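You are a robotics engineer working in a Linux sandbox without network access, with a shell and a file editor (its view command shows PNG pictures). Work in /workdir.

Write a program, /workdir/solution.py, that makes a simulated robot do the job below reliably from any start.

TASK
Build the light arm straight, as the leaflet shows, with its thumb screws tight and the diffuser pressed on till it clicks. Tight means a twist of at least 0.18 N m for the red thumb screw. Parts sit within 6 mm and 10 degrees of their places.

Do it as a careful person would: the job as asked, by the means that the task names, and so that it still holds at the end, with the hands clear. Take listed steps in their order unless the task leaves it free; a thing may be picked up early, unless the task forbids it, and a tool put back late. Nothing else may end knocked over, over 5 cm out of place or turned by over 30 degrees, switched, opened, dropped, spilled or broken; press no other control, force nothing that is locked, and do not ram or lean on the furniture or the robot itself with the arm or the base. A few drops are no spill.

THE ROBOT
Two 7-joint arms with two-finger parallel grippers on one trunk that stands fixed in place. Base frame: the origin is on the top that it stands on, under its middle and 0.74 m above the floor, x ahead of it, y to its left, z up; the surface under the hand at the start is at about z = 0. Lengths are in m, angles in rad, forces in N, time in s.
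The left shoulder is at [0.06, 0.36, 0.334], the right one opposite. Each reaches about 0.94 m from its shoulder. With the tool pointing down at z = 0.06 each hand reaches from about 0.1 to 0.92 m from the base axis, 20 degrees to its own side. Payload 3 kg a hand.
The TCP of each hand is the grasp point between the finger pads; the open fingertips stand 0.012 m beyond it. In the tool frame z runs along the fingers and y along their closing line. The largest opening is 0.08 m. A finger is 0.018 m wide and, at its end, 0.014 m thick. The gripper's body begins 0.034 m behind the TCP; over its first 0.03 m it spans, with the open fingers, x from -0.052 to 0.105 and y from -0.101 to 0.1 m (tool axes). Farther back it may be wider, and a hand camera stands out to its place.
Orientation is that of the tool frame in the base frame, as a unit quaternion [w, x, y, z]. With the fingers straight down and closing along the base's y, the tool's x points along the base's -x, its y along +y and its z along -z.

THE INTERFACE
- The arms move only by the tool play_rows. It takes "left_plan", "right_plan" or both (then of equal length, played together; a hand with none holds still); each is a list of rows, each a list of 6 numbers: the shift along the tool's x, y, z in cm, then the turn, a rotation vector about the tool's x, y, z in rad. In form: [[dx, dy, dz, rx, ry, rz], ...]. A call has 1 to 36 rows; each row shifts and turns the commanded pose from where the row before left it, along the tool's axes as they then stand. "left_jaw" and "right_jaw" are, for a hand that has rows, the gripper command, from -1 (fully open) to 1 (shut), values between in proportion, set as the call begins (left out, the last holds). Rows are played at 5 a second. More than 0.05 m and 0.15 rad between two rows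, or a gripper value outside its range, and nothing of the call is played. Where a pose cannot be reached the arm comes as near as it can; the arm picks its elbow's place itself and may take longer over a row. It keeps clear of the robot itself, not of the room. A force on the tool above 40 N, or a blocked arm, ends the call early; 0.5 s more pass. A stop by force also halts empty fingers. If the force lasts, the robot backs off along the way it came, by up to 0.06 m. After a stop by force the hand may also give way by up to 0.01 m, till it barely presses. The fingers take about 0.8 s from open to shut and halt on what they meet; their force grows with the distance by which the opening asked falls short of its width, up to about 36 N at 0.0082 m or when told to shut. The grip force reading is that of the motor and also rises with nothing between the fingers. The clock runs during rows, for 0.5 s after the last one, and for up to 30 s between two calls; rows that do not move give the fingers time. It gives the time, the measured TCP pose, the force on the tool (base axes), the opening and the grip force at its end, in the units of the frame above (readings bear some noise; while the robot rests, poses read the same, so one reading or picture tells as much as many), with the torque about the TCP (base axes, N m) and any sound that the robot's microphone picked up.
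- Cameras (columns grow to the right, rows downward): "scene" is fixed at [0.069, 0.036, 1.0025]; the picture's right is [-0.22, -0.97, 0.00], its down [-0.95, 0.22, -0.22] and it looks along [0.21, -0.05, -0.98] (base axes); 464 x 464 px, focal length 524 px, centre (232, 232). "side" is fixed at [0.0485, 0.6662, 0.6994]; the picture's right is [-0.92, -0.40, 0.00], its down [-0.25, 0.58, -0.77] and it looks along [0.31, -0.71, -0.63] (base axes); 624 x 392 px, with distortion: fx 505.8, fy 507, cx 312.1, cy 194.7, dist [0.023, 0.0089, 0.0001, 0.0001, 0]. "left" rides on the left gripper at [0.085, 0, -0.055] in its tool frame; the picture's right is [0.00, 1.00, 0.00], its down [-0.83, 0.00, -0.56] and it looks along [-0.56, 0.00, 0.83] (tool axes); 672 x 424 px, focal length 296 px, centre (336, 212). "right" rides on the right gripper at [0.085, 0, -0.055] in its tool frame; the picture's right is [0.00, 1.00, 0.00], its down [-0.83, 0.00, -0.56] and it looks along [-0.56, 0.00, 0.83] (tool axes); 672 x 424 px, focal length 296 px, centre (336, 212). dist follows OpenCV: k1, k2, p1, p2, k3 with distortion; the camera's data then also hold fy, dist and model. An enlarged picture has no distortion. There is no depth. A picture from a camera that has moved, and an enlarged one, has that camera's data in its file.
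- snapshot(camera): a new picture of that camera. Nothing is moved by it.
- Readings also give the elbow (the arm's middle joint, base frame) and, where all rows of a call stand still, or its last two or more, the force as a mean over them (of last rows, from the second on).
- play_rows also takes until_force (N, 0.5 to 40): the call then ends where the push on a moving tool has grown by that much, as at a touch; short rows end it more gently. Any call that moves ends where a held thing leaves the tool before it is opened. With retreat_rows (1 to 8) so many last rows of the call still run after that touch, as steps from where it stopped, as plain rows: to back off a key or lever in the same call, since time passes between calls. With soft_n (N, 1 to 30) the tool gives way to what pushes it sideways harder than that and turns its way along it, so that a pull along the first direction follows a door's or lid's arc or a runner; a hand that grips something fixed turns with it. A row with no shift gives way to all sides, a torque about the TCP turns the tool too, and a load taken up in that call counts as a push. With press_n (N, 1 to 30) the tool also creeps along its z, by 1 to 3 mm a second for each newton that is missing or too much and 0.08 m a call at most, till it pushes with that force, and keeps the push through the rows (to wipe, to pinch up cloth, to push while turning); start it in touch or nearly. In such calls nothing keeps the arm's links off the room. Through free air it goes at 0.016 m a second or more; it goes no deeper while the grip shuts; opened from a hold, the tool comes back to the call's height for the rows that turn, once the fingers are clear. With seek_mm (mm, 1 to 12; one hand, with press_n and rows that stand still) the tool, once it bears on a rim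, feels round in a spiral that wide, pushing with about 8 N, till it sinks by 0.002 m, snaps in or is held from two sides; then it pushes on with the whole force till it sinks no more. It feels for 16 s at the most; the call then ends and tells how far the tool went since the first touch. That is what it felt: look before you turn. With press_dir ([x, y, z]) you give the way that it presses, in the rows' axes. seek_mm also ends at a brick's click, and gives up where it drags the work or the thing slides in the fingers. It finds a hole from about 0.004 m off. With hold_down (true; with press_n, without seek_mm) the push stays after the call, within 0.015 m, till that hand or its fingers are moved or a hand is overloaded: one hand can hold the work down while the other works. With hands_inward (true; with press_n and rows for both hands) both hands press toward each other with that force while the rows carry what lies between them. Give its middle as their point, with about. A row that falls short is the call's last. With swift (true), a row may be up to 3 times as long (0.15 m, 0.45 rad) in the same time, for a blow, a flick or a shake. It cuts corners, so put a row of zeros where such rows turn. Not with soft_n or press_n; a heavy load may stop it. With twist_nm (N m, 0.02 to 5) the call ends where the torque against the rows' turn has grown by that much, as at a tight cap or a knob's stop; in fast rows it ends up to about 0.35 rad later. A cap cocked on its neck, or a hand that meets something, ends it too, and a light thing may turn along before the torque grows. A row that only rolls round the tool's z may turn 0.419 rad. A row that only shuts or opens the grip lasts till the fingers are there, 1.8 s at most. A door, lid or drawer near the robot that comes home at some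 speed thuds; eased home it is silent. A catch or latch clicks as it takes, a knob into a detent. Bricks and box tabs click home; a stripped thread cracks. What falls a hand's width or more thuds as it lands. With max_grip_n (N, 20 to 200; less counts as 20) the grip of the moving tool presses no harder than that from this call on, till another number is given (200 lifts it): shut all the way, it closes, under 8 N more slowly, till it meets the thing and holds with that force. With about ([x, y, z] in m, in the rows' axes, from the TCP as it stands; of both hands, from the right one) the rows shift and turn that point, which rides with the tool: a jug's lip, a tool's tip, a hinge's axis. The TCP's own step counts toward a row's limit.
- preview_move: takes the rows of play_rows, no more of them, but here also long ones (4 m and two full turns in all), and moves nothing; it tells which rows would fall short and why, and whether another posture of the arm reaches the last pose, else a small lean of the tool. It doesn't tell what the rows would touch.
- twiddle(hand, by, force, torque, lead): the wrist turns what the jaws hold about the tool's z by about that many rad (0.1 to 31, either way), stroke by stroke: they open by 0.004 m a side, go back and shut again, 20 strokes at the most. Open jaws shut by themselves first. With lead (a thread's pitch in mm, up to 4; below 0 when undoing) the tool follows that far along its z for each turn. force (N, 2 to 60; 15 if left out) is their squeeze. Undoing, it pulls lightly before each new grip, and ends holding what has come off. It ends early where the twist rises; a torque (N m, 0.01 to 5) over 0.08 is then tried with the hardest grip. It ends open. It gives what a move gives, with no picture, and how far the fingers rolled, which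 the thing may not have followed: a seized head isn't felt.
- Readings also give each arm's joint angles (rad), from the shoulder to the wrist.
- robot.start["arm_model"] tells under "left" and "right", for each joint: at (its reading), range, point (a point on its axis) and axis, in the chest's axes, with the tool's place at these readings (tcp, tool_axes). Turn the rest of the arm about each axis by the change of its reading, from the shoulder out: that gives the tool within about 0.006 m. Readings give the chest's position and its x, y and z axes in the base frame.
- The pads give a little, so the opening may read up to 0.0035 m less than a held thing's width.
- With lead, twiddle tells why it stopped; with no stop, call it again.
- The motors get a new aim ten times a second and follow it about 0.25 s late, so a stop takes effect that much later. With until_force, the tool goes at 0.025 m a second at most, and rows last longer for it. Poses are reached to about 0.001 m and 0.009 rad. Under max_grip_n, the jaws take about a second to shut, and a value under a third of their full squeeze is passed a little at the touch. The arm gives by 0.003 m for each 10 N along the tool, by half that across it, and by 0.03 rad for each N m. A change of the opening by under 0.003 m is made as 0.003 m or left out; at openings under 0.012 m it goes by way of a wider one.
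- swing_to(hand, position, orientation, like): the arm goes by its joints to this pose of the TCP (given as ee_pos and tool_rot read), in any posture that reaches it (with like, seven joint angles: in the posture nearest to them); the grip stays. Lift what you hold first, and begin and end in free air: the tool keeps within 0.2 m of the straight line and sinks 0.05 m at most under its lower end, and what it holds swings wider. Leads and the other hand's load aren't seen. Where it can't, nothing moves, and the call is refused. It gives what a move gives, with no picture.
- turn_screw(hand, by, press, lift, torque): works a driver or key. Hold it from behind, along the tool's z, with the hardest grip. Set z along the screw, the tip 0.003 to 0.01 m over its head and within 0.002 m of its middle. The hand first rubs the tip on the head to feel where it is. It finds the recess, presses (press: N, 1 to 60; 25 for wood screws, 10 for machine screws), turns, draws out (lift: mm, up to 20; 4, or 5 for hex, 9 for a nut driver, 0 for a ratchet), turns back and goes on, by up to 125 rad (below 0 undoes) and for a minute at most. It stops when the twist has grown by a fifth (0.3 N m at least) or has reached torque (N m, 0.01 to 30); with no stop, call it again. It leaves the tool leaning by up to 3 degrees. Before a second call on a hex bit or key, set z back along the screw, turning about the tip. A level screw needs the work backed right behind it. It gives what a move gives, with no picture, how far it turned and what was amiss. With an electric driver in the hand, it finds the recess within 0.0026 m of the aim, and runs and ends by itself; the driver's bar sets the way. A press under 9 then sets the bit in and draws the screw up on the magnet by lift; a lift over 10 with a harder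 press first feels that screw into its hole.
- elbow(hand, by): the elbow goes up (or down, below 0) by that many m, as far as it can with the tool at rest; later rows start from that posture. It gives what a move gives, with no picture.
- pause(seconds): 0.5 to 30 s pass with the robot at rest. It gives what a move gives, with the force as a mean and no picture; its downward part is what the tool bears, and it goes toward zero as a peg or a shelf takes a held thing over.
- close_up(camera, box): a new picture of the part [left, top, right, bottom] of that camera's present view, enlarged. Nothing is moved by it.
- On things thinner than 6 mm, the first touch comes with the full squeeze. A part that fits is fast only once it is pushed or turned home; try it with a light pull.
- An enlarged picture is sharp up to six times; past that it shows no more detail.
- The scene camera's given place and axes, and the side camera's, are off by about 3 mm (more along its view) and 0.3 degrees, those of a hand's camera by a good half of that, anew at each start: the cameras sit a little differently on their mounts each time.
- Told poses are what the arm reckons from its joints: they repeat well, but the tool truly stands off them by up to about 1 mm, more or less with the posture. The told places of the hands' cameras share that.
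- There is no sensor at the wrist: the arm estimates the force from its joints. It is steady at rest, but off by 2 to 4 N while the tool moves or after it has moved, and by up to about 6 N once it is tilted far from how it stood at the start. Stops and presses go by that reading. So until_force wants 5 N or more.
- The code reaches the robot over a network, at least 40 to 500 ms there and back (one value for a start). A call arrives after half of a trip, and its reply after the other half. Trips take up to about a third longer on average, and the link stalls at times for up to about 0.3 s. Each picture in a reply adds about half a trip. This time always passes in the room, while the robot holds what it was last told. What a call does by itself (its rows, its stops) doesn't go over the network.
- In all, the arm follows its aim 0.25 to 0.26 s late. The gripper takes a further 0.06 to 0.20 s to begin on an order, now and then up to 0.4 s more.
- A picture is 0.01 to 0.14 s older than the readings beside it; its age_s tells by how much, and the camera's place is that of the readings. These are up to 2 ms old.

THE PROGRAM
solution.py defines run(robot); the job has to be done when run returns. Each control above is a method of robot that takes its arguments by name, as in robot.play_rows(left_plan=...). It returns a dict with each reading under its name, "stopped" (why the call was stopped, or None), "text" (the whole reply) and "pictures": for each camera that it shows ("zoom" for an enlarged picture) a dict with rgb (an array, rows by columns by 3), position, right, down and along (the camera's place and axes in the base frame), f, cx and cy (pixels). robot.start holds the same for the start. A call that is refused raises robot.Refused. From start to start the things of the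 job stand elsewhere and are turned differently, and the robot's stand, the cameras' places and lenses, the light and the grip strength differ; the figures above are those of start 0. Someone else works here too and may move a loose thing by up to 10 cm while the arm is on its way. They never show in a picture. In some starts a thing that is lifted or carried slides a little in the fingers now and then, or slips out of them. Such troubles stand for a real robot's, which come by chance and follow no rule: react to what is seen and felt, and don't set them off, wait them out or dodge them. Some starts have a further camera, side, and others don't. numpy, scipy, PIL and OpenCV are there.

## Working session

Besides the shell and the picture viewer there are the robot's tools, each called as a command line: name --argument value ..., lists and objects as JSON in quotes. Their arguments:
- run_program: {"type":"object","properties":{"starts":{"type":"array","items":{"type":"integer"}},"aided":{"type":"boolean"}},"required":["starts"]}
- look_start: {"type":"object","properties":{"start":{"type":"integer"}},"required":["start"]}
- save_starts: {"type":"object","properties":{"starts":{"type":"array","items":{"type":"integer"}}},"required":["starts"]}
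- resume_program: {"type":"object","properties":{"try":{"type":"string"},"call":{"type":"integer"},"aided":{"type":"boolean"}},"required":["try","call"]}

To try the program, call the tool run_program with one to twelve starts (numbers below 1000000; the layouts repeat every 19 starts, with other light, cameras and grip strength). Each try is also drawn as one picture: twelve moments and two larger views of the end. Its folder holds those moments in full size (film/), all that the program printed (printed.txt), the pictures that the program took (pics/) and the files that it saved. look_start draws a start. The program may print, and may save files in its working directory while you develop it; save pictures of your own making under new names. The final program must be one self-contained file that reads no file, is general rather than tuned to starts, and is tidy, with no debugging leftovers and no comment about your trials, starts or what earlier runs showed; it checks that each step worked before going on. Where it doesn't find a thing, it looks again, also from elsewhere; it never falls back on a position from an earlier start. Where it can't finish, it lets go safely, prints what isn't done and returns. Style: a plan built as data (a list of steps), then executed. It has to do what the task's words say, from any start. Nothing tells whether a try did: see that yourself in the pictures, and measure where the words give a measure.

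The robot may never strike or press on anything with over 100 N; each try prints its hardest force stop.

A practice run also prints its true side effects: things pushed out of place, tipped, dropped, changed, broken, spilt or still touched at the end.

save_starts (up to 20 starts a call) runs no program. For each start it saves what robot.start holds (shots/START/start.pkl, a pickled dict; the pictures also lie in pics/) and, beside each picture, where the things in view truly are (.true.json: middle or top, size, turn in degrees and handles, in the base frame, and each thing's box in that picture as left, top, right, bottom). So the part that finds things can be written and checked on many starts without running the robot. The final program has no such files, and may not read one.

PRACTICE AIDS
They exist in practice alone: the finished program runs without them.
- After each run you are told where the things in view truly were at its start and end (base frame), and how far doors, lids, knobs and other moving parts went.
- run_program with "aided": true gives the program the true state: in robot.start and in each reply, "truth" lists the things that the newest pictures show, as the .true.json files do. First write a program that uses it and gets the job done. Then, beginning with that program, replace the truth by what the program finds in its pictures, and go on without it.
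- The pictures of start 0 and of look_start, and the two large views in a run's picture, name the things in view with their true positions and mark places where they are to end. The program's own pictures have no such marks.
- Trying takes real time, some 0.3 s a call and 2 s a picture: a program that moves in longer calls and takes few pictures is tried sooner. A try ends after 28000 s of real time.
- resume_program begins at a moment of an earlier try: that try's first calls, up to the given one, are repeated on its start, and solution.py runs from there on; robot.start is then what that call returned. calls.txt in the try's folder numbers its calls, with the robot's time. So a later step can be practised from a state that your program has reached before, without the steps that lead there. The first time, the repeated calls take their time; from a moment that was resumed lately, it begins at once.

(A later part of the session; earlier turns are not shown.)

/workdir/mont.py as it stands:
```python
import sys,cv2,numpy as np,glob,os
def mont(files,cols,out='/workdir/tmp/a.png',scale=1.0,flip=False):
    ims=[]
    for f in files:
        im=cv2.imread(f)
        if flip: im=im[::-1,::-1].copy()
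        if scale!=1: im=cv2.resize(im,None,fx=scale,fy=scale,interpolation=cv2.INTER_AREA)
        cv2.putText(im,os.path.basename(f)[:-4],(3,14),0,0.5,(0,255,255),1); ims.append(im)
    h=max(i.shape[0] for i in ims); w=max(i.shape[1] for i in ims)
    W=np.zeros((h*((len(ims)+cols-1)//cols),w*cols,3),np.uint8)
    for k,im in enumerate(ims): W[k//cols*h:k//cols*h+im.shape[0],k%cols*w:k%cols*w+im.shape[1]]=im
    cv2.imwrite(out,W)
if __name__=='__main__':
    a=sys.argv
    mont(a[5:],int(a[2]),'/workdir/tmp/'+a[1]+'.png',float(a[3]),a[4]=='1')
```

```bash
cd /workdir/runs/006_start8; cut -c1-260 printed.txt | grep -v dict_keys | head -50
```

```text
gold t 8.6 p [0.3339, -0.069, 0.0212] F [-0.2, -0.9, 0.4] M [0.03, -0.05, 0.04] w 0.0152 gf 41.4 stop None
 t 13.0 p [0.2705, -0.1299, 0.0221] F [-1.0, -1.9, -0.5] M [0.13, -0.12, 0.04] w 0.0152 gf 41.0 stop None
 t 21.9 p [0.2894, 0.2883, 0.2222] F [1.4, -0.6, -1.1] M [0.02, 0.31, -0.02] w 0.04 gf 0.0 stop None
    >> left hand out of reach, approached as far as the arm can: row 1 (row 1: the arm would meet the robot's body; short by 0.019 m and 0.07 rad)
blue t 23.6 p [0.2894, 0.2884, 0.2222] F [1.6, 0.5, -1.0] M [-0.14, 0.35, -0.02] w 0.0 gf 31.1 stop None
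low t 30.2 p [0.364, -0.0672, 0.0232] F [0.3, 1.3, -0.5] M [-0.13, 0.24, 0.07] w 0.0 gf 31.4 stop None
stopped stopped in row 6 (left hand): the force on the tool changed by as much as was asked; the commanded pose now lies on the row's line, as far along as the tool got
touch t 32.3 p [0.365, -0.0671, 0.0206] F [-0.1, 1.0, 0.1] M [-0.12, 0.21, 0.03] w 0.0 gf 31.6 stop stopped in row 6 (left hand): the force on the tool changed by as much as was asked; the commanded pose now lies on the row's line, as far along as the tool got
    >> stopped in row 6 (left hand): the force on the tool changed by as much as was asked; the commanded pose now lies on the row's line, as far along as the tool got
up t 33.0 p [0.3642, -0.0664, 0.0217] F [1.5, 1.4, 0.0] M [-0.22, 0.4, -0.05] w 0.0 gf 32.0 stop None
in 0.055 t 34.2 p [0.3659, -0.0615, 0.0213] F [1.3, 1.0, -1.3] M [-0.25, 0.32, 0.09] w 0.0 gf 32.1 stop None
in 0.05 t 35.4 p [0.3644, -0.0566, 0.0215] F [2.0, -0.4, -0.8] M [0.0, 0.48, 0.05] w 0.0 gf 32.4 stop None
in 0.046 t 36.5 p [0.365, -0.0521, 0.0219] F [1.8, 1.8, 0.5] M [-0.12, 0.33, 0.05] w 0.0 gf 31.9 stop None
in 0.043 t 37.5 p [0.3652, -0.0495, 0.0217] F [1.8, 0.7, 0.4] M [-0.12, 0.38, 0.02] w 0.0 gf 31.7 stop None
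in 0.041 t 38.5 p [0.3651, -0.0479, 0.0217] F [2.6, 0.7, 0.6] M [-0.16, 0.55, 0.06] w 0.0 gf 31.4 stop None
in 0.04 t 39.2 p [0.3648, -0.046, 0.0216] F [2.0, -0.5, 1.2] M [-0.1, 0.5, -0.07] w 0.0 gf 31.5 stop None
in 0.039 t 40.0 p [0.3651, -0.0458, 0.0215] F [1.0, -0.7, 1.0] M [-0.07, 0.34, -0.05] w 0.0 gf 31.5 stop None
in 0.038 t 40.7 p [0.3648, -0.0443, 0.0216] F [2.0, 0.7, 1.2] M [-0.09, 0.34, 0.06] w 0.0 gf 31.6 stop None
 t 42.6 p [0.3648, -0.0443, 0.0216] F [2.0, 0.7, 1.2] M [-0.1, 0.35, 0.05] w 0.04 gf 0.1 stop None
[{'name': 'long blue arm', 'centre': [0.2, 0.198, 0.009], 'size': [0.096, 0.016, 0.018], 'yaw': -85.0, 'tilt': 0, 'foot_top_z': [0.0, 0.018]}]
screw t 57.9 p [0.4332, -0.15, 0.0578] F [-0.4, -0.7, 0.4] M [0.13, -0.12, 0.09] w 0.0242 gf 40.9 stop None
 t 62.0 p [0.3864, -0.0508, 0.1006] F [-1.1, 0.0, -0.1] M [-0.07, -0.28, 0.01] w 0.0241 gf 40.8 stop None
    >> right hand out of reach, approached as far as the arm can: row 1 (row 1: the arm would meet the other arm; short by 0.028 m and 0.0 rad)
down t 70.2 p [0.3846, -0.0471, 0.0956] F [-0.5, -0.1, -0.2] M [0.01, -0.15, 0.03] w 0.0241 gf 41.1 stop None
tw t 87.6 p [0.3845, -0.047, 0.0922] F [-0.6, -0.4, 0.7] M [-0.03, -0.11, -0.01] w 0.0 gf 0.0 stop the grip shut on nothing
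    >> fingers rolled: 0.0
    >> strokes: 0
    >> stopped: the grip shut on nothing
tw t 89.7 p [0.3845, -0.047, 0.0922] F [-0.5, -0.4, 0.6] M [-0.02, -0.1, -0.02] w 0.0 gf 0.1 stop the jaws are shut, and hold nothing
    >> fingers rolled: 0.0
    >> strokes: 0
    >> stopped: the jaws are shut, and hold nothing
tw t 91.8 p [0.3845, -0.047, 0.0922] F [-0.5, -0.4, 0.6] M [-0.02, -0.1, -0.02] w 0.0 gf 0.0 stop the jaws are shut, and hold nothing
    >> fingers rolled: 0.0
    >> strokes: 0
    >> stopped: the jaws are shut, and hold nothing
stopped stopped in row 4 (right hand): the force on the tool passed its limit at 60 N (the readings are from after the stop) (hand on the other arm); the commanded pose is now the measured one
[{'name': 'long blue arm', 'centre': [0.2, 0.198, 0.009], 'size': [0.096, 0.016, 0.018], 'yaw': -85.0, 'tilt': 0, 'foot_top_z': [0.0, 0.018]}, {'name': 'short gold arm', 'centre': [0.27, -0.13, 0.017], 'size': [0.068, 0.016, 0.018], 'yaw': 161.0, 'tilt': 0, 'f
```

View /workdir/runs/006_start8/film.png

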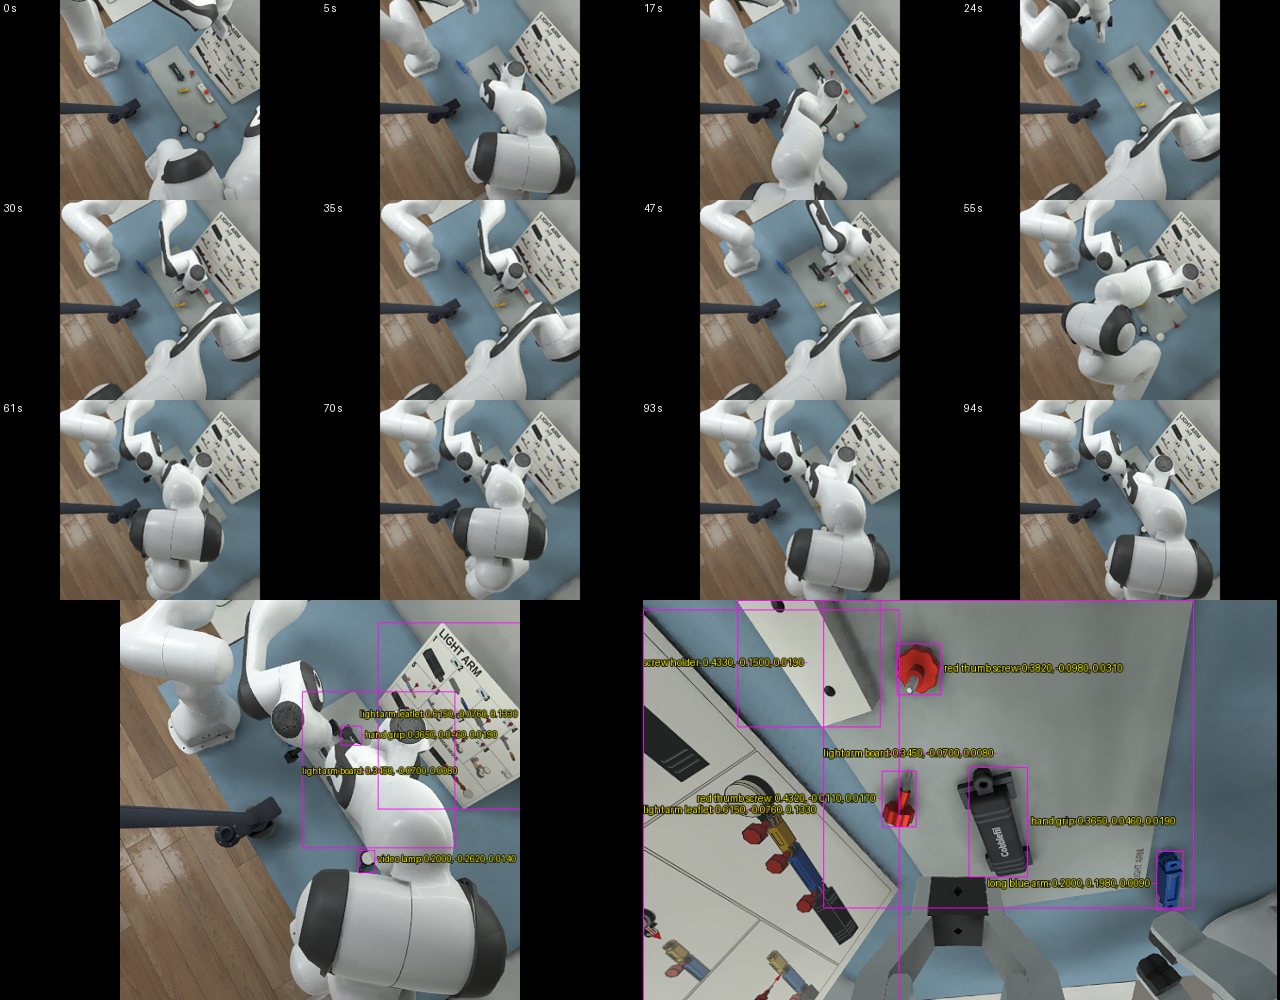

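```bash
cd /workdir; python3 -c "
import pickle,numpy as np
np.set_printoptions(precision=3,suppress=True,linewidth=170)
for i in range(19):
    s=pickle.load(open(f'shots/{i}/start.pkl','rb')); p=s['pictures']
    print(i,p['scene']['position'],p['scene']['along'],p['scene']['f'],'dist' in p['scene'],p['left']['f'],p['right']['f'],'dist' in p['left'],p['left']['rgb'].shape,'side' in p, s['left_ee_pos'],s['right_ee_pos'])
    for h in ('left','right'):
        q=s[h+'_tool_rot']
        from scipy.spatial.transform import Rotation as R
        M=R.from_quat([*q[1:],q[0]]).as_matrix()
        if i<6: print('     ',M.T@(p[h]['position']-s[h+'_ee_pos']),M.T@p[h]['along'])
"
cat > src/base.py <<'EOF'
import numpy as np, cv2, pickle
from scipy.spatial.transform import Rotation as Rot
np.set_printoptions(precision=4, suppress=True, linewidth=160)
DOWN = np.diag([-1.0, 1.0, -1.0])
def Rz(a): return Rot.from_rotvec([0,0,a]).as_matrix()
def Rv(v): return Rot.from_rotvec(v).as_matrix()
def logR(R): return Rot.from_matrix(R).as_rotvec()
def q2m(q): return Rot.from_quat([q[1],q[2],q[3],q[0]]).as_matrix()
def m2q(R):
    q=Rot.from_matrix(R).as_quat(); return [float(x) for x in (q[3],q[0],q[1],q[2])]
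class B:
    def __init__(s, robot):
        s.r=robot; s.last=robot.start; s.cmd={h:s.pose(h) for h in ('left','right')}
    def pose(s,h): return np.array(s.last[h+'_ee_pos']), q2m(s.last[h+'_tool_rot'])
    def sync(s,h): s.cmd[h]=s.pose(h)
    def rows(s,h,p,R,step=0.04,ang=0.14):
        p0,R0=s.cmd[h]
        rv=logR(R0.T@R)
        n=int(max(1,np.ceil(np.linalg.norm(p-p0)/step-1e-6),np.ceil(np.linalg.norm(rv)/ang)))
        out=[]; Rc=R0
        for i in range(n):
            out.append(list(Rc.T@(p-p0)/n*100)+list(rv/n)); Rc=Rc@Rv(rv/n)
        return [[float(x) for x in r] for r in out]
    def go(s,h,p,R,jaw=None,step=0.04,ang=0.14,**k):
        p=np.array(p,float)
        rows=s.rows(h,p,R,step,ang)
        for i in range(0,len(rows),36):
            kw={h+'_plan':rows[i:i+36]}
            if jaw is not None: kw[h+'_jaw']=jaw
            s.last=s.r.play_rows(**kw,**k)
            if s.last['stopped'] or 'out of reach' in s.last['text']:
                brief(s.last,h,'STOP going to %s'%p); s.sync(h); return s.last
        s.cmd[h]=(p,R)
        return s.last
    def fine(s,h,p,R,n=3,**k):
        s.go(h,p,R,**k)
        for i in range(n):
            pm,Rm=s.pose(h); e=p-pm; er=logR(R@Rm.T)
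            print('   fine',e*1000,er*1000)
            if np.linalg.norm(e)<0.0003 and np.linalg.norm(er)<0.003: break
            c,Rc=s.cmd[h]; s.go(h,c+0.8*e,Rv(0.8*er)@Rc)
        return s.last
    def rel(s,h,d,**k):
        c,R=s.cmd[h]; return s.go(h,c+np.array(d),R,**k)
    def save(s,name,pic):
        cv2.imwrite(name+'.png',pic['rgb'][...,::-1])
        pickle.dump(pic,open(name+'.pkl','wb'))
    def snap(s,name,c): s.save(name,s.r.snapshot(camera=c)['pictures'][c])
def project(pic,P):
    d=np.asarray(P,float)-pic['position']
    z=d@pic['along']
    return np.stack([pic['cx']+pic['f']*(d@pic['right'])/z, pic['cy']+pic['f']*(d@pic['down'])/z],-1)
CAM_P=np.array([0.085,0,-0.055]); CAM_A=np.array([-0.5622,0,0.827]); CAM_D=np.array([-0.827,0,-0.5622])
def look_pose(target,az,elev,dist):
    pitch=elev-np.arctan2(0.827,0.5622)
    R=Rz(az)@Rv([0,pitch,0])@DOWN
    cam=np.array(target)-dist*(R@CAM_A)
    return cam-R@CAM_P,R
def zoom_at(b,h,P,size,name,f=296.4):
    p,R=b.pose(h)
    pic=dict(position=p+R@CAM_P,right=R[:,1],down=R@CAM_D,along=R@CAM_A,f=f,cx=336,cy=212)
    u,v=project(pic,P); d=(np.array(P)-pic['position'])@pic['along']
    w=size/d*f/2; hh=w*424/672
    z=b.r.close_up(camera=h,box=[max(0,int(u-w)),max(0,int(v-hh)),min(672,int(u+w)),min(424,int(v+hh))])
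    b.save(name,z['pictures']['zoom']); return z
def brief(r,h,tag=''):
    print(tag,'t',r['time_s'],'p',r[h+'_ee_pos'],'F',r[h+'_contact_force'],'M',r[h+'_moment'],'w',r[h+'_gripper_width'],'gf',r[h+'_gripper_force'])
    known=('time_s','left_','right_','chest','left joints','right joints')
    for l in r['text'].split('\n'):
        if not l.startswith(known): print('    >>',l[:230])
def truth(r,name): return [t for t in r['truth'] if name in t['name']]
def tshow(r,*names):
    for n in names:
        for t in truth(r,n): print('   T',t['name'],t['centre'],t['yaw'],t['tilt'])
def jawv(w): return float(np.clip(1-w/0.04,-1,1))
def grip(b,h,w,n=4,**k):
    b.last=b.r.play_rows(**{h+'_plan':[[0]*6]*n,h+'_jaw':jawv(w)},**k); return b.last
def yawR(a): return Rz(np.radians(a))@DOWN
def park(b,h):
    p,R=b.cmd[h]; b.go(h,[p[0],p[1],max(p[2],0.2)],R); b.go(h,[0.42,0.42 if h=='left' else -0.42,0.5],DOWN)
EOF
cat > src/e4.py <<'EOF'
def run(robot):
    b=B(robot); S=robot.start
    g=truth(S,'gold')[0]; bl=truth(S,'blue')[0]; hg=truth(S,'hand grip')[0]
    h='right'
    b.rel('left',[0,0,0.1]); b.rel('right',[0,0,0.1])
    park(b,'left'); park(b,'right')
    b.snap('parked','scene')
    c=np.array(g['centre']); R=yawR(g['yaw']-180)
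    b.go(h,c+[0,0,0.1],R,jaw=jawv(0.04)); b.go(h,[c[0],c[1],0.024],R,step=0.02); brief(grip(b,h,0),h,'gold')
    b.go(h,c+[0,0,0.06],R); b.go(h,[0.30,-0.13,0.07],R); brief(b.go(h,[0.30,-0.13,0.024],R,step=0.01),h); grip(b,h,0.04); b.go(h,[0.30,-0.13,0.15],R)
    c=np.array(bl['centre']); R=yawR(bl['yaw']+180)
    b.go(h,c+[0,0,0.1],R,jaw=jawv(0.04)); brief(b.fine(h,np.array([c[0],c[1],0.024]),R,step=0.02),h); brief(grip(b,h,0),h,'blue')
    b.go(h,c+[0,0,0.08],R)
    J=np.array(hg['centre'])+[0,-0.0525,0]
    R=yawR(90)
    b.go(h,[J[0],J[1]-0.06,0.08],R); brief(b.fine(h,np.array([J[0],J[1]-0.06,0.0245]),R,step=0.01),h,'low')
    b.snap('s0',h)
    for d in (0.005,0.005,0.004,0.003,0.002,0.001,0.001,0.001):
        brief(b.rel(h,[0,d,0],step=0.002,until_force=15),h,'in %g'%d)
    brief(b.rel(h,[0,-0.002,0]),h,'back')
    b.snap('s1',h)
    brief(grip(b,h,0.04),h); b.go(h,[J[0],J[1]-0.04,0.12],R)
    p,R=look_pose(J,0,np.radians(88),0.18); b.go(h,p,R); tshow(zoom_at(b,h,J,0.05,'j_top'),'blue','grip')
    p,R=look_pose(J,0,np.radians(30),0.22); b.go(h,p,R); zoom_at(b,h,J,0.07,'j_side')
    s=[t for t in truth(S,'screw') if t['tilt']==0 and 'thumb' in t['name']][0]; c=np.array(s['centre'])
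    top=c[2]+0.0225
    R=yawR(0)
    b.go(h,[c[0],c[1],0.13],R,jaw=jawv(0.045)); b.fine(h,np.array([c[0],c[1],top-0.001]),R,step=0.02); brief(grip(b,h,0),h,'screw')
    b.go(h,[c[0],c[1],0.10],R,step=0.02)
    b.snap('s2',h)
    b.go(h,[J[0],J[1],0.10],R); brief(b.fine(h,np.array([J[0],J[1],0.075]),R),h)
    b.snap('s3',h)
    brief(b.rel(h,[0,0,-0.025],step=0.002,until_force=6),h,'down')
    b.snap('s4',h)
    for i in range(3):
        r=b.last=robot.twiddle(hand=h,by=20,torque=0.25,lead=0.8); brief(r,h,'tw')
    b.sync(h); b.rel(h,[0,0,0.06])
    p,R=look_pose(J,0,np.radians(30),0.22); b.go(h,p,R); tshow(zoom_at(b,h,J+[0,0,0.01],0.1,'j_side2'),'blue','grip','thumb')
EOF
cat src/base.py src/e4.py > solution.py
```

```text
0 [0.069 0.036 1.002] [ 0.21  -0.048 -0.977] 523.6 False 296.4 296.4 False (424, 672, 3) True [0.4522, 0.3143, 0.3526] [0.6551, -0.1644, 0.282]
      [ 0.085 -0.001 -0.055] [-0.563 -0.001  0.827]
      [ 0.086  0.    -0.054] [-0.564 -0.002  0.826]
1 [ 0.212 -0.034  1.018] [ 0.105 -0.01  -0.994] 483.9 False 296.4 296.4 False (424, 672, 3) True [0.5836, 0.1564, 0.3252] [0.5757, -0.2588, 0.3421]
      [ 0.085 -0.001 -0.055] [-0.562 -0.002  0.827]
      [ 0.086 -0.    -0.054] [-0.562 -0.002  0.827]
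2 [ 0.033 -0.116  1.016] [ 0.257  0.218 -0.942] 389.4 False 296.4 296.4 False (424, 672, 3) True [0.6238, 0.2761, 0.3141] [0.5478, -0.2293, 0.2713]
      [ 0.086 -0.001 -0.055] [-0.563 -0.001  0.826]
      [ 0.085  0.001 -0.054] [-0.563 -0.     0.827]
3 [ 0.119 -0.093  0.996] [ 0.133  0.177 -0.975] 489.9 False 296.4 296.4 False (424, 672, 3) True [0.5052, 0.443, 0.2537] [0.5373, -0.0431, 0.2889]
      [ 0.085 -0.001 -0.055] [-0.562  0.001  0.827]
      [ 0.086  0.    -0.054] [-0.562  0.002  0.827]
4 [-0.018 -0.066  0.981] [ 0.303 -0.042 -0.952] 593.0 False 296.4 296.4 False (424, 672, 3) True [0.5162, 0.0984, 0.3264] [0.4473, -0.3964, 0.2914]
      [ 0.085 -0.001 -0.055] [-0.562 -0.     0.827]
      [ 0.086 -0.    -0.054] [-0.562 -0.     0.827]
5 [0.021 0.094 1.004] [ 0.237 -0.123 -0.964] 505.7 False 296.4 296.4 False (424, 672, 3) True [0.6164, 0.1903, 0.2784] [0.4682, -0.233, 0.2906]
      [ 0.086  0.    -0.055] [-0.561  0.001  0.828]
      [ 0.085  0.001 -0.054] [-0.562  0.001  0.827]
6 [0.132 0.017 1.002] [ 0.158 -0.015 -0.987] 574.2 False 296.4 296.4 False (424, 672, 3) True [0.5315, 0.2661, 0.3196] [0.5312, -0.1268, 0.2899]
7 [-0.1    0.001  0.89 ] [ 0.41   0.01  -0.912] 186.2 False 296.4 296.4 False (424, 672, 3) True [0.555, 0.3273, 0.3554] [0.5315, -0.1745, 0.2865]
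8 [ 0.091 -0.197  1.057] [ 0.095  0.149 -0.984] 415.2 False 296.4 296.4 False (424, 672, 3) True [0.5365, 0.0894, 0.3048] [0.4985, -0.4496, 0.2532]
9 [ 0.076 -0.08   1.052] [ 0.231  0.136 -0.963] 537.6 False 296.4 296.4 False (424, 672, 3) True [0.5439, 0.3784, 0.3435] [0.5983, -0.1066, 0.2925]
10 [-0.033 -0.064  1.024] [ 0.261  0.111 -0.959] 493.6 False 296.4 296.4 False (424, 672, 3) True [0.5278, 0.2413, 0.2723] [0.4729, -0.2712, 0.3048]
11 [-0.055 -0.213  1.332] [ 0.257  0.173 -0.951] 637.4 False 296.4 296.4 False (424, 672, 3) True [0.58, 0.1073, 0.3224] [0.4859, -0.351, 0.3166]
12 [-0.143 -0.119  1.003] [ 0.389 -0.012 -0.921] 494.3 False 296.4 296.4 False (424, 672, 3) True [0.4751, 0.0981, 0.3581] [0.4739, -0.4167, 0.3325]
13 [-0.04  -0.165  0.96 ] [ 0.402  0.197 -0.894] 537.5 False 296.4 296.4 False (424, 672, 3) True [0.4977, 0.1925, 0.2867] [0.5142, -0.2161, 0.3296]
14 [ 0.08  -0.079  1.022] [ 0.188  0.119 -0.975] 441.2 False 296.4 296.4 False (424, 672, 3) True [0.4868, 0.2771, 0.274] [0.5926, -0.1996, 0.3595]
15 [0.061 0.075 1.046] [ 0.203 -0.036 -0.979] 595.7 False 296.4 296.4 False (424, 672, 3) True [0.5783, 0.35, 0.3457] [0.5548, -0.0751, 0.3252]
16 [0.033 0.09  1.048] [ 0.185 -0.037 -0.982] 542.7 False 296.4 296.4 False (424, 672, 3) True [0.4726, 0.3002, 0.2908] [0.6294, -0.1881, 0.3076]
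17 [-0.025  0.105  1.018] [ 0.342 -0.253 -0.905] 418.7 False 296.4 296.4 False (424, 672, 3) True [0.569, 0.1932, 0.3176] [0.5674, -0.1867, 0.3294]
18 [-0.033  0.141  1.081] [ 0.178 -0.105 -0.978] 533.0 False 296.4 296.4 False (424, 672, 3) True [0.5004, 0.4485, 0.2699] [0.4845, -0.0245, 0.2667]
```

run_program --starts '[15]' --aided true

```text
start 15: the program ran to its end; ended at 258 s after 66 calls; force stops 0; side effects: none; picture: runs/007_start15/film.png
truly, at the start (base frame, m): long blue arm middle [0.245, -0.031, 0.017], turned -150.0 degrees; short gold arm middle [0.354, 0.034, 0.017], turned 152.0 degrees; video lamp middle [0.357, -0.057, 0.018], turned 0.0 degrees; red thumb screw middle [0.433, 0.044, 0.036], turned -90.0 degrees; red thumb screw middle [0.408, 0.1, 0.021], turned -124.0 degrees; red thumb screw middle [0.419, -0.189, 0.013], turned -5.0 degrees; white diffuser middle [0.262, 0.102, 0.016], turned 27.0 degrees; light arm leaflet middle [0.59, 0.029, 0.133], turned -89.0 degrees; screw holder middle [0.433, 0.0, 0.019], turned -90.0 degrees; light arm board middle [0.345, 0.08, 0.008], turned -90.0 degrees; hand grip middle [0.365, 0.196, 0.019], turned -90.0 degrees
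truly, at the end (base frame, m): long blue arm middle [0.365, 0.104, 0.017], turned -90.0 degrees; short gold arm middle [0.3, -0.127, 0.017], turned 152.0 degrees; video lamp middle [0.356, -0.057, 0.018], turned 0.0 degrees; red thumb screw middle [0.365, 0.143, 0.031], turned -118.0 degrees; red thumb screw middle [0.414, 0.1, 0.021], turned -137.0 degrees; red thumb screw middle [0.419, -0.189, 0.013], turned -5.0 degrees; white diffuser middle [0.262, 0.102, 0.016], turned 27.0 degrees; hand grip middle [0.365, 0.196, 0.019], turned -90.0 degrees; light arm board middle [0.345, 0.08, 0.008], turned -90.0 degrees; screw holder middle [0.433, 0.0, 0.019], turned -90.0 degrees; light arm leaflet middle [0.59, 0.029, 0.133], turned -89.0 degrees
0.1] M [0.35, -0.06, -0.02] w 0.0403 gf 0.1
    >> hardest press of base, trunk or arm so far: 60 N
    >> stops so far: 2
   T long blue arm [0.365, 0.104, 0.017] -90.0 0
   T hand grip [0.365, 0.196, 0.019] -90.0 0
   fine [-0.4 -2.6 -1.8] [-4.  0. -2.]
   fine [ 0.3 -0.4 -0.7] [-4.  0. -2.]
   fine [-0.3 -0.1 -0.2] [2. 0. 6.]
screw t 74.6 p [0.4331, 0.0438, 0.0573] F [-0.6, 0.2, 0.7] M [0.2, -0.04, 0.09] w 0.0245 gf 27.9
    >> hardest press of base, trunk or arm so far: 60 N
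    >> stops so far: 2
   fine [-0.7 -2.  -1.9] [-6.  0. -2.]
   fine [-0.4 -0.7 -0.3] [ 2. -2.  6.]
   fine [ 0.5  0.2 -0.4] [ 2. -2. -2.]
 t 82.5 p [0.3645, 0.1439, 0.075] F [-1.1, -0.7, -0.3] M [0.18, -0.12, 0.04] w 0.0245 gf 27.8
    >> hardest press of base, trunk or arm so far: 60 N
    >> stops so far: 2
STOP going to [0.3645 0.1415 0.0479] t 86.0 p [0.3647, 0.1436, 0.0576] F [1.2, -0.6, 1.7] M [0.12, 0.15, 0.08] w 0.0245 gf 28.1
    >> hardest press of base, trunk or arm so far: 60 N
    >> stops so far: 2
    >> stopped in row 11 (right hand): the force on the tool changed by as much as was asked; the commanded pose now lies on the row's line, as far along as the tool got
down t 86.0 p [0.3647, 0.1436, 0.0576] F [1.2, -0.6, 1.7] M [0.12, 0.15, 0.08] w 0.0245 gf 28.1
    >> hardest press of base, trunk or arm so far: 60 N
    >> stops so far: 2
    >> stopped in row 11 (right hand): the force on the tool changed by as much as was asked; the commanded pose now lies on the row's line, as far along as the tool got
tw t 148.3 p [0.3648, 0.1438, 0.0547] F [-0.3, 0.2, 0.6] M [0.19, -0.08, 0.08] w 0.0387 gf 0.1
    >> hardest press of base, trunk or arm so far: 60 N
    >> stops so far: 2
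    >> fingers rolled: 16.93
    >> strokes: 6
tw t 209.7 p [0.3653, 0.1428, 0.0528] F [-1.5, 0.1, 1.1] M [0.13, -0.08, 0.15] w 0.0387 gf 0.0
    >> hardest press of base, trunk or arm so far: 60 N
    >> stops so far: 2
    >> fingers rolled: 15.708
    >> strokes: 6
tw t 253.8 p [0.3648, 0.1436, 0.052] F [0.2, -0.2, -0.7] M [0.08, -0.12, 0.14] w 0.0383 gf 0.0
    >> hardest press of base, trunk or arm so far: 60 N
    >> stops so far: 2
    >> fingers rolled: 4.992
    >> strokes: 5
    >> stopped: the twist at the wrist rose to the torque asked for
   T long blue arm [0.365, 0.104, 0.017] -90.0 0
   T hand grip [0.365, 0.196, 0.019] -90.0 0
   T red thumb screw [0.365, 0.143, 0.031] -118.0 0
   T red thumb screw [0.414, 0.1, 0.021] -137.0 90
   T red thumb screw [0.419, -0.189, 0.013] -5.0 91
```

```bash
cd /workdir/runs/007_start15; grep -v -e 'hardest press' -e 'stops so far' printed.txt | cut -c1-260 | head -42; python3 ../../mont.py a 2 1 1 s0.png s1.png j_top.png j_side.png s4.png j_side2.png
```

```text
STOP going to [0.42 0.42 0.5 ] t 5.1 p [0.5756, 0.3508, 0.4451] F [1.4, -0.3, -2.0] M [0.24, 0.21, 0.0] w 0.0799 gf 0.0
    >> the left wrist leant on something, up to 13 N
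    >> stopped in row 2 (left hand): the arm was blocked; the commanded pose is now the measured one
STOP going to [ 0.42 -0.42  0.5 ] t 7.9 p [0.5082, -0.1884, 0.4453] F [-0.4, 0.8, -0.6] M [0.08, 0.01, 0.02] w 0.0799 gf 0.0
    >> the right wrist leant on something, up to 91 N
    >> stopped in row 5 (right hand): the arm was blocked; the commanded pose is now the measured one
gold t 15.5 p [0.3547, 0.0359, 0.0254] F [-1.4, 0.3, 2.4] M [0.01, 0.03, 0.21] w 0.0153 gf 28.5
 t 20.6 p [0.3004, -0.1276, 0.0285] F [-2.4, -2.7, 14.8] M [0.2, 0.07, 0.15] w 0.0151 gf 28.5
   fine [-0.1 -1.8 -0.5] [-0.5175  1.9313  6.0001]
   fine [ 0.2 -1.  -1.1] [-0.5174  1.9311 -2.2422]
   fine [-1.   0.3 -0.2] [-2.8274 -4.8971 -2.2422]
 t 32.2 p [0.2443, -0.0306, 0.0239] F [-0.8, 0.0, 0.4] M [0.01, 0.07, 0.13] w 0.0401 gf 0.1
blue t 34.3 p [0.2443, -0.0307, 0.0238] F [-1.0, -0.3, 0.2] M [0.01, 0.06, 0.09] w 0.0155 gf 27.7
   fine [-0.2 -1.8 -2.1] [-7.0721  4.2433  2.8288]
   fine [-0.1 -1.  -1.6] [ 1.4134 -1.4134  1.4134]
   fine [-0.2 -0.6 -1.6] [ 1.4134 -1.4134  1.4134]
low t 43.2 p [0.3653, 0.084, 0.0261] F [-1.9, -0.2, 10.7] M [0.05, 0.08, 0.07] w 0.0153 gf 28.1
in 0.005 t 45.2 p [0.366, 0.0872, 0.0261] F [-1.3, -4.4, 10.4] M [0.0, -0.11, 0.12] w 0.0153 gf 27.5
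in 0.005 t 46.6 p [0.3659, 0.0927, 0.0258] F [-1.1, -6.4, 10.9] M [0.36, -0.24, 0.12] w 0.0153 gf 28.1
in 0.004 t 47.9 p [0.3662, 0.0963, 0.0257] F [-0.7, -3.8, 7.8] M [0.12, -0.13, 0.1] w 0.0153 gf 28.0
in 0.003 t 49.2 p [0.366, 0.0998, 0.0257] F [-0.6, -3.3, 6.8] M [0.33, 0.02, 0.14] w 0.0153 gf 28.1
in 0.002 t 50.2 p [0.3658, 0.1023, 0.0256] F [-0.4, -4.9, 6.7] M [0.48, -0.05, 0.01] w 0.0153 gf 27.8
in 0.001 t 51.3 p [0.3657, 0.1031, 0.0255] F [-0.9, -3.5, 7.5] M [0.43, -0.31, 0.07] w 0.0153 gf 27.3
in 0.001 t 52.3 p [0.3653, 0.1037, 0.0255] F [-0.8, -7.6, 9.0] M [0.41, -0.1, 0.01] w 0.0153 gf 28.4
in 0.001 t 53.4 p [0.3653, 0.1037, 0.0254] F [-0.6, -8.5, 9.5] M [0.4, -0.12, 0.04] w 0.0153 gf 28.2
back t 54.5 p [0.3654, 0.1037, 0.0254] F [-1.0, -1.7, 6.3] M [0.51, -0.09, 0.02] w 0.0153 gf 27.9
 t 57.4 p [0.3653, 0.1036, 0.0254] F [-0.9, -3.0, -0.1] M [0.35, -0.06, -0.02] w 0.0403 gf 0.1
   T long blue arm [0.365, 0.104, 0.017] -90.0 0
   T hand grip [0.365, 0.196, 0.019] -90.0 0
   fine [-0.4 -2.6 -1.8] [-4.  0. -2.]
   fine [ 0.3 -0.4 -0.7] [-4.  0. -2.]
   fine [-0.3 -0.1 -0.2] [2. 0. 6.]
screw t 74.6 p [0.4331, 0.0438, 0.0573] F [-0.6, 0.2, 0.7] M [0.2, -0.04, 0.09] w 0.0245 gf 27.9
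   fine [-0.7 -2.  -1.9] [-6.  0. -2.]
   fine [-0.4 -0.7 -0.3] [ 2. -2.  6.]
   fine [ 0.5  0.2 -0.4] [ 2. -2. -2.]
 t 82.5 p [0.3645, 0.1439, 0.075] F [-1.1, -0.7, -0.3] M [0.18, -0.12, 0.04] w 0.0245 gf 27.8
STOP going to [0.3645 0.1415 0.0479] t 86.0 p [0.3647, 0.1436, 0.0576] F [1.2, -0.6, 1.7] M [0.12, 0.15, 0.08] w 0.0245 gf 28.1
    >> stopped in row 11 (right hand): the force on the tool changed by as much as was asked; the commanded pose now lies on the row's line, as far along as the tool got
down t 86.0 p [0.3647, 0.1436, 0.0576] F [1.2, -0.6, 1.7] M [0.12, 0.15, 0.08] w 0.0245 gf 28.1
    >> stopped in row 11 (right hand): the force on the tool changed by as much as was asked; the commanded pose now lies on the row's line, as far along as the tool got
tw t 148.3 p [0.3648, 0.1438, 0.0547] F [-0.3, 0.2, 0.6] M [0.19, -0.08, 0.08] w 0.0387 gf 0.1
```

View /workdir/tmp/a.png

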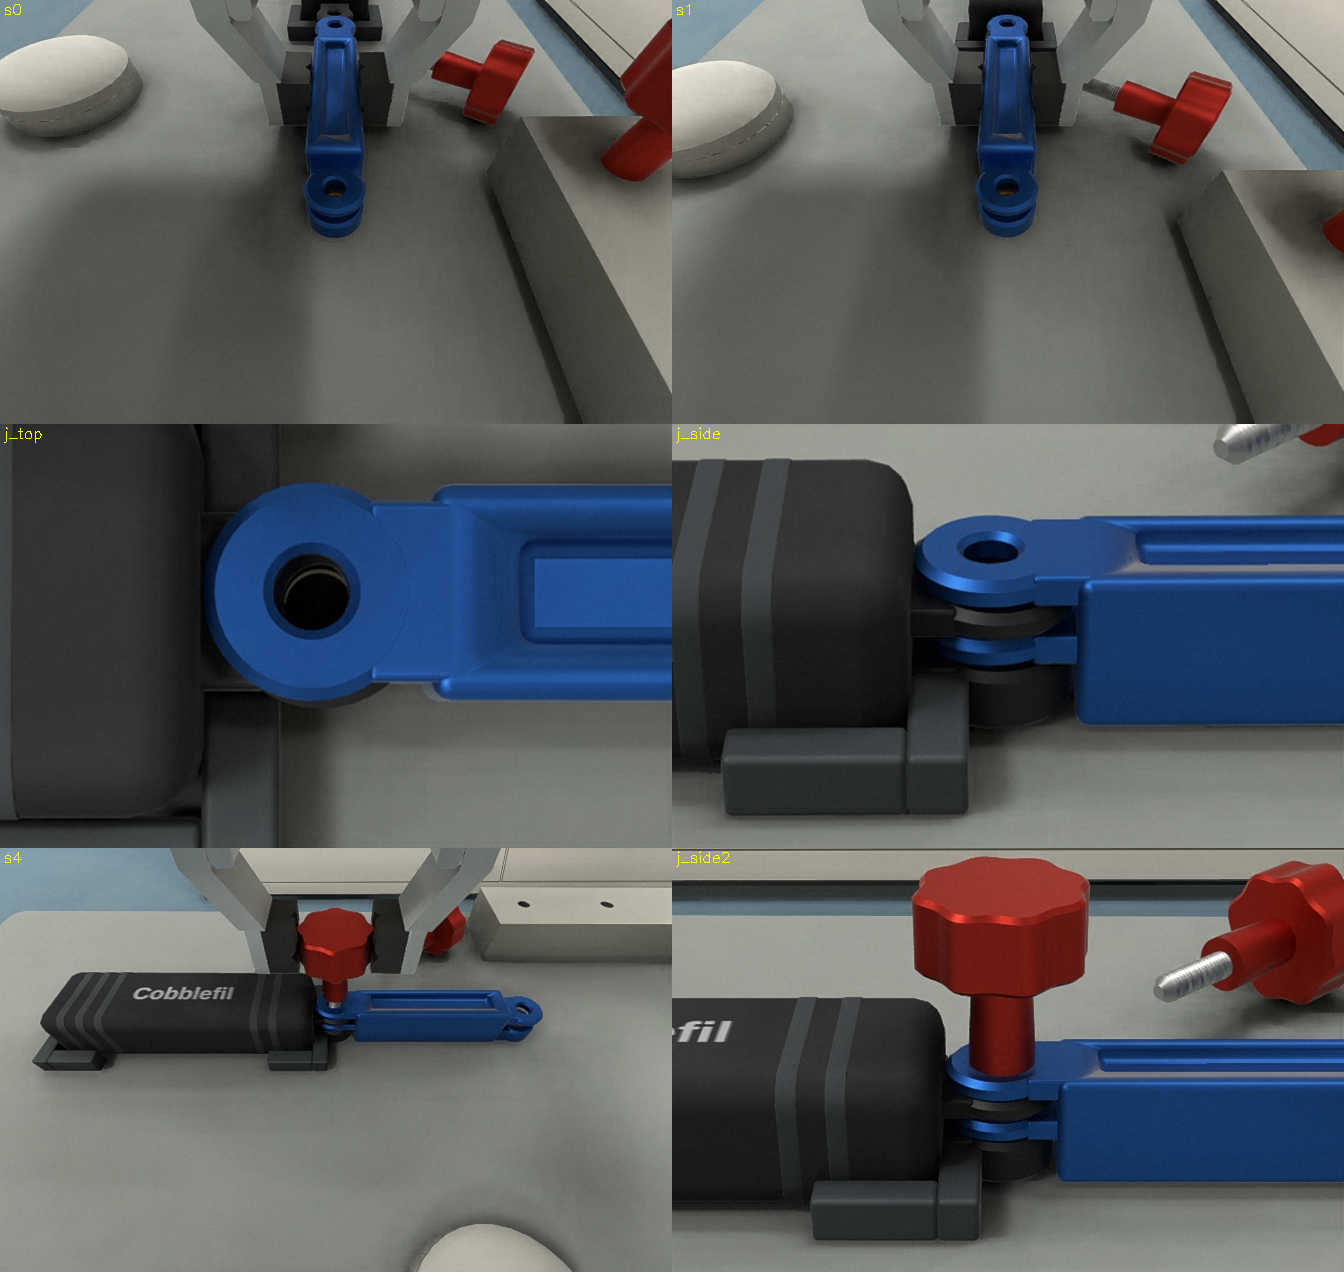

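```bash
cd /workdir; sed -i "s/known=('time_s',/known=('hardest press','stops so far','time_s',/" src/base.py; cat > src/e5.py <<'EOF'
def run(robot):
    b=B(robot); S=robot.start
    h='left'
    p,R=b.cmd['right']; b.go('right',[0.42,-0.40,0.33],DOWN)
    b.go(h,[0.40,0.30,0.33],DOWN)
    for k,(cam,az,el) in enumerate([([0.33,0.2,0.30],0,-5),([0.33,0.05,0.16],0,-5),([0.33,0.1,0.25],-70,0),([0.33,0.3,0.25],70,10),([0.33,0.1,0.3],-140,30)]):
        p,R=look_pose(cam,np.radians(az),np.radians(el),0)
        if k==4: b.go(h,[0.35,0.2,0.25],DOWN)
        b.go(h,p,R); b.snap(f'room{k}',h)
EOF
cat src/base.py src/e5.py > solution.py
```

```text
(no output)
```

run_program --starts '[15,12]'

```text
start 15: the program ran to its end; ended at 25 s after 13 calls; force stops 0; side effects: none; picture: runs/008_start15/film.png
truly, at the start (base frame, m): long blue arm middle [0.245, -0.031, 0.017], turned -150.0 degrees; short gold arm middle [0.354, 0.034, 0.017], turned 152.0 degrees; video lamp middle [0.357, -0.057, 0.018], turned 0.0 degrees; red thumb screw middle [0.433, 0.044, 0.036], turned -90.0 degrees; red thumb screw middle [0.408, 0.1, 0.021], turned -124.0 degrees; red thumb screw middle [0.419, -0.189, 0.013], turned -5.0 degrees; white diffuser middle [0.262, 0.102, 0.016], turned 27.0 degrees; light arm leaflet middle [0.59, 0.029, 0.133], turned -89.0 degrees; screw holder middle [0.433, 0.0, 0.019], turned -90.0 degrees; light arm board middle [0.345, 0.08, 0.008], turned -90.0 degrees; hand grip middle [0.365, 0.196, 0.019], turned -90.0 degrees
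truly, at the end (base frame, m): long blue arm middle [0.245, -0.031, 0.017], turned -150.0 degrees; short gold arm middle [0.354, 0.034, 0.017], turned 152.0 degrees; video lamp middle [0.357, -0.057, 0.018], turned 0.0 degrees; red thumb screw middle [0.433, 0.044, 0.036], turned -90.0 degrees; red thumb screw middle [0.408, 0.1, 0.021], turned -124.0 degrees; red thumb screw middle [0.419, -0.189, 0.013], turned -5.0 degrees; white diffuser middle [0.262, 0.102, 0.016], turned 27.0 degrees; light arm board middle [0.345, 0.08, 0.008], turned -90.0 degrees; screw holder middle [0.433, 0.0, 0.019], turned -90.0 degrees; hand grip middle [0.365, 0.196, 0.019], turned -90.0 degrees; light arm leaflet middle [0.59, 0.029, 0.133], turned -89.0 degrees
STOP going to [0.3619 0.0124 0.2894] t 12.6 p [0.4047, 0.0408, 0.2274] F [3.2, -1.2, -3.5] M [0.09, -0.26, -0.1] w 0.0799 gf 0.0
    >> left hand out of reach, approached as far as the arm can: row 3 (row 3: joint 6 at its end (1 is at the shoulder); short by 0.009 m and 0.105 rad)
STOP going to [0.3638 0.3927 0.2726] t 16.4 p [0.367, 0.363, 0.269] F [0.7, 0.1, -3.4] M [0.26, -0.03, -0.11] w 0.0799 gf 0.1
    >> left hand out of reach, approached as far as the arm can: row 12 (row 12: the arm would meet the robot's body; short by 0.03 m and 0.122 rad)

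start 12: the program ran to its end; ended at 21 s after 13 calls; force stops 0; side effects: none; picture: runs/008_start12/film.png
truly, at the start (base frame, m): long blue arm middle [0.401, 0.09, 0.017], turned 129.0 degrees; short gold arm middle [0.267, 0.001, 0.017], turned -22.0 degrees; video lamp middle [0.269, -0.296, 0.017], turned -89.0 degrees; red thumb screw middle [0.456, -0.026, 0.009], turned 10.0 degrees; red thumb screw middle [0.445, -0.066, 0.023], turned -22.0 degrees; red thumb screw middle [0.338, -0.323, 0.023], turned -91.0 degrees; white diffuser middle [0.135, -0.217, 0.008], turned -115.0 degrees; light arm leaflet middle [0.565, -0.063, 0.133], turned -90.0 degrees; hand grip middle [0.315, 0.096, 0.019], turned -90.0 degrees; screw holder middle [0.383, -0.1, 0.019], turned -90.0 degrees; light arm board middle [0.295, -0.02, 0.008], turned -90.0 degrees
truly, at the end (base frame, m): long blue arm middle [0.401, 0.09, 0.017], turned 129.0 degrees; short gold arm middle [0.267, 0.001, 0.017], turned -22.0 degrees; video lamp middle [0.269, -0.296, 0.017], turned -89.0 degrees; red thumb screw middle [0.456, -0.026, 0.009], turned 10.0 degrees; red thumb screw middle [0.445, -0.066, 0.023], turned -22.0 degrees; red thumb screw middle [0.338, -0.323, 0.023], turned -91.0 degrees; white diffuser middle [0.135, -0.217, 0.008], turned -115.0 degrees; hand grip middle [0.315, 0.096, 0.019], turned -90.0 degrees; light arm board middle [0.295, -0.02, 0.008], turned -90.0 degrees; screw holder middle [0.383, -0.1, 0.019], turned -90.0 degrees; light arm leaflet middle [0.565, -0.063, 0.133], turned -90.0 degrees
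STOP going to [0.3638 0.3927 0.2726] t 15.9 p [0.3633, 0.1881, 0.2809] F [0.7, -0.6, 0.4] M [0.07, -0.1, 0.1] w 0.08 gf 0.0
    >> left hand out of reach, approached as far as the arm can: row 9 (row 9: the arm would meet the robot's body; short by 0.014 m and 0.087 rad)
STOP going to [0.35 0.2  0.25] t 16.9 p [0.3629, 0.1878, 0.2801] F [0.7, 0.9, 0.6] M [-0.09, -0.1, -0.15] w 0.08 gf 0.2
    >> left hand out of reach, approached as far as the arm can: row 1 (row 1: joint 4 at its end (1 is at the shoulder); short by 0.004 m and 0.105 rad)
STOP going to [0.253  0.0354 0.2875] t 20.4 p [0.2831, 0.0777, 0.2841] F [0.7, -0.5, -0.1] M [-0.03, -0.09, 0.11] w 0.08 gf 0.0
    >> left hand out of reach, approached as far as the arm can: row 14 (row 14: joint 5, 6 at its end (1 is at the shoulder); short by 0.01 m and 0.14 rad)
```

```bash
cd /workdir/runs/; python3 ../mont.py a 2 1 1 008_start15/room0.png 008_start12/room0.png 008_start15/room2.png 008_start12/room2.png 008_start15/room3.png 008_start15/room4.png
```

```text
(no output)
```

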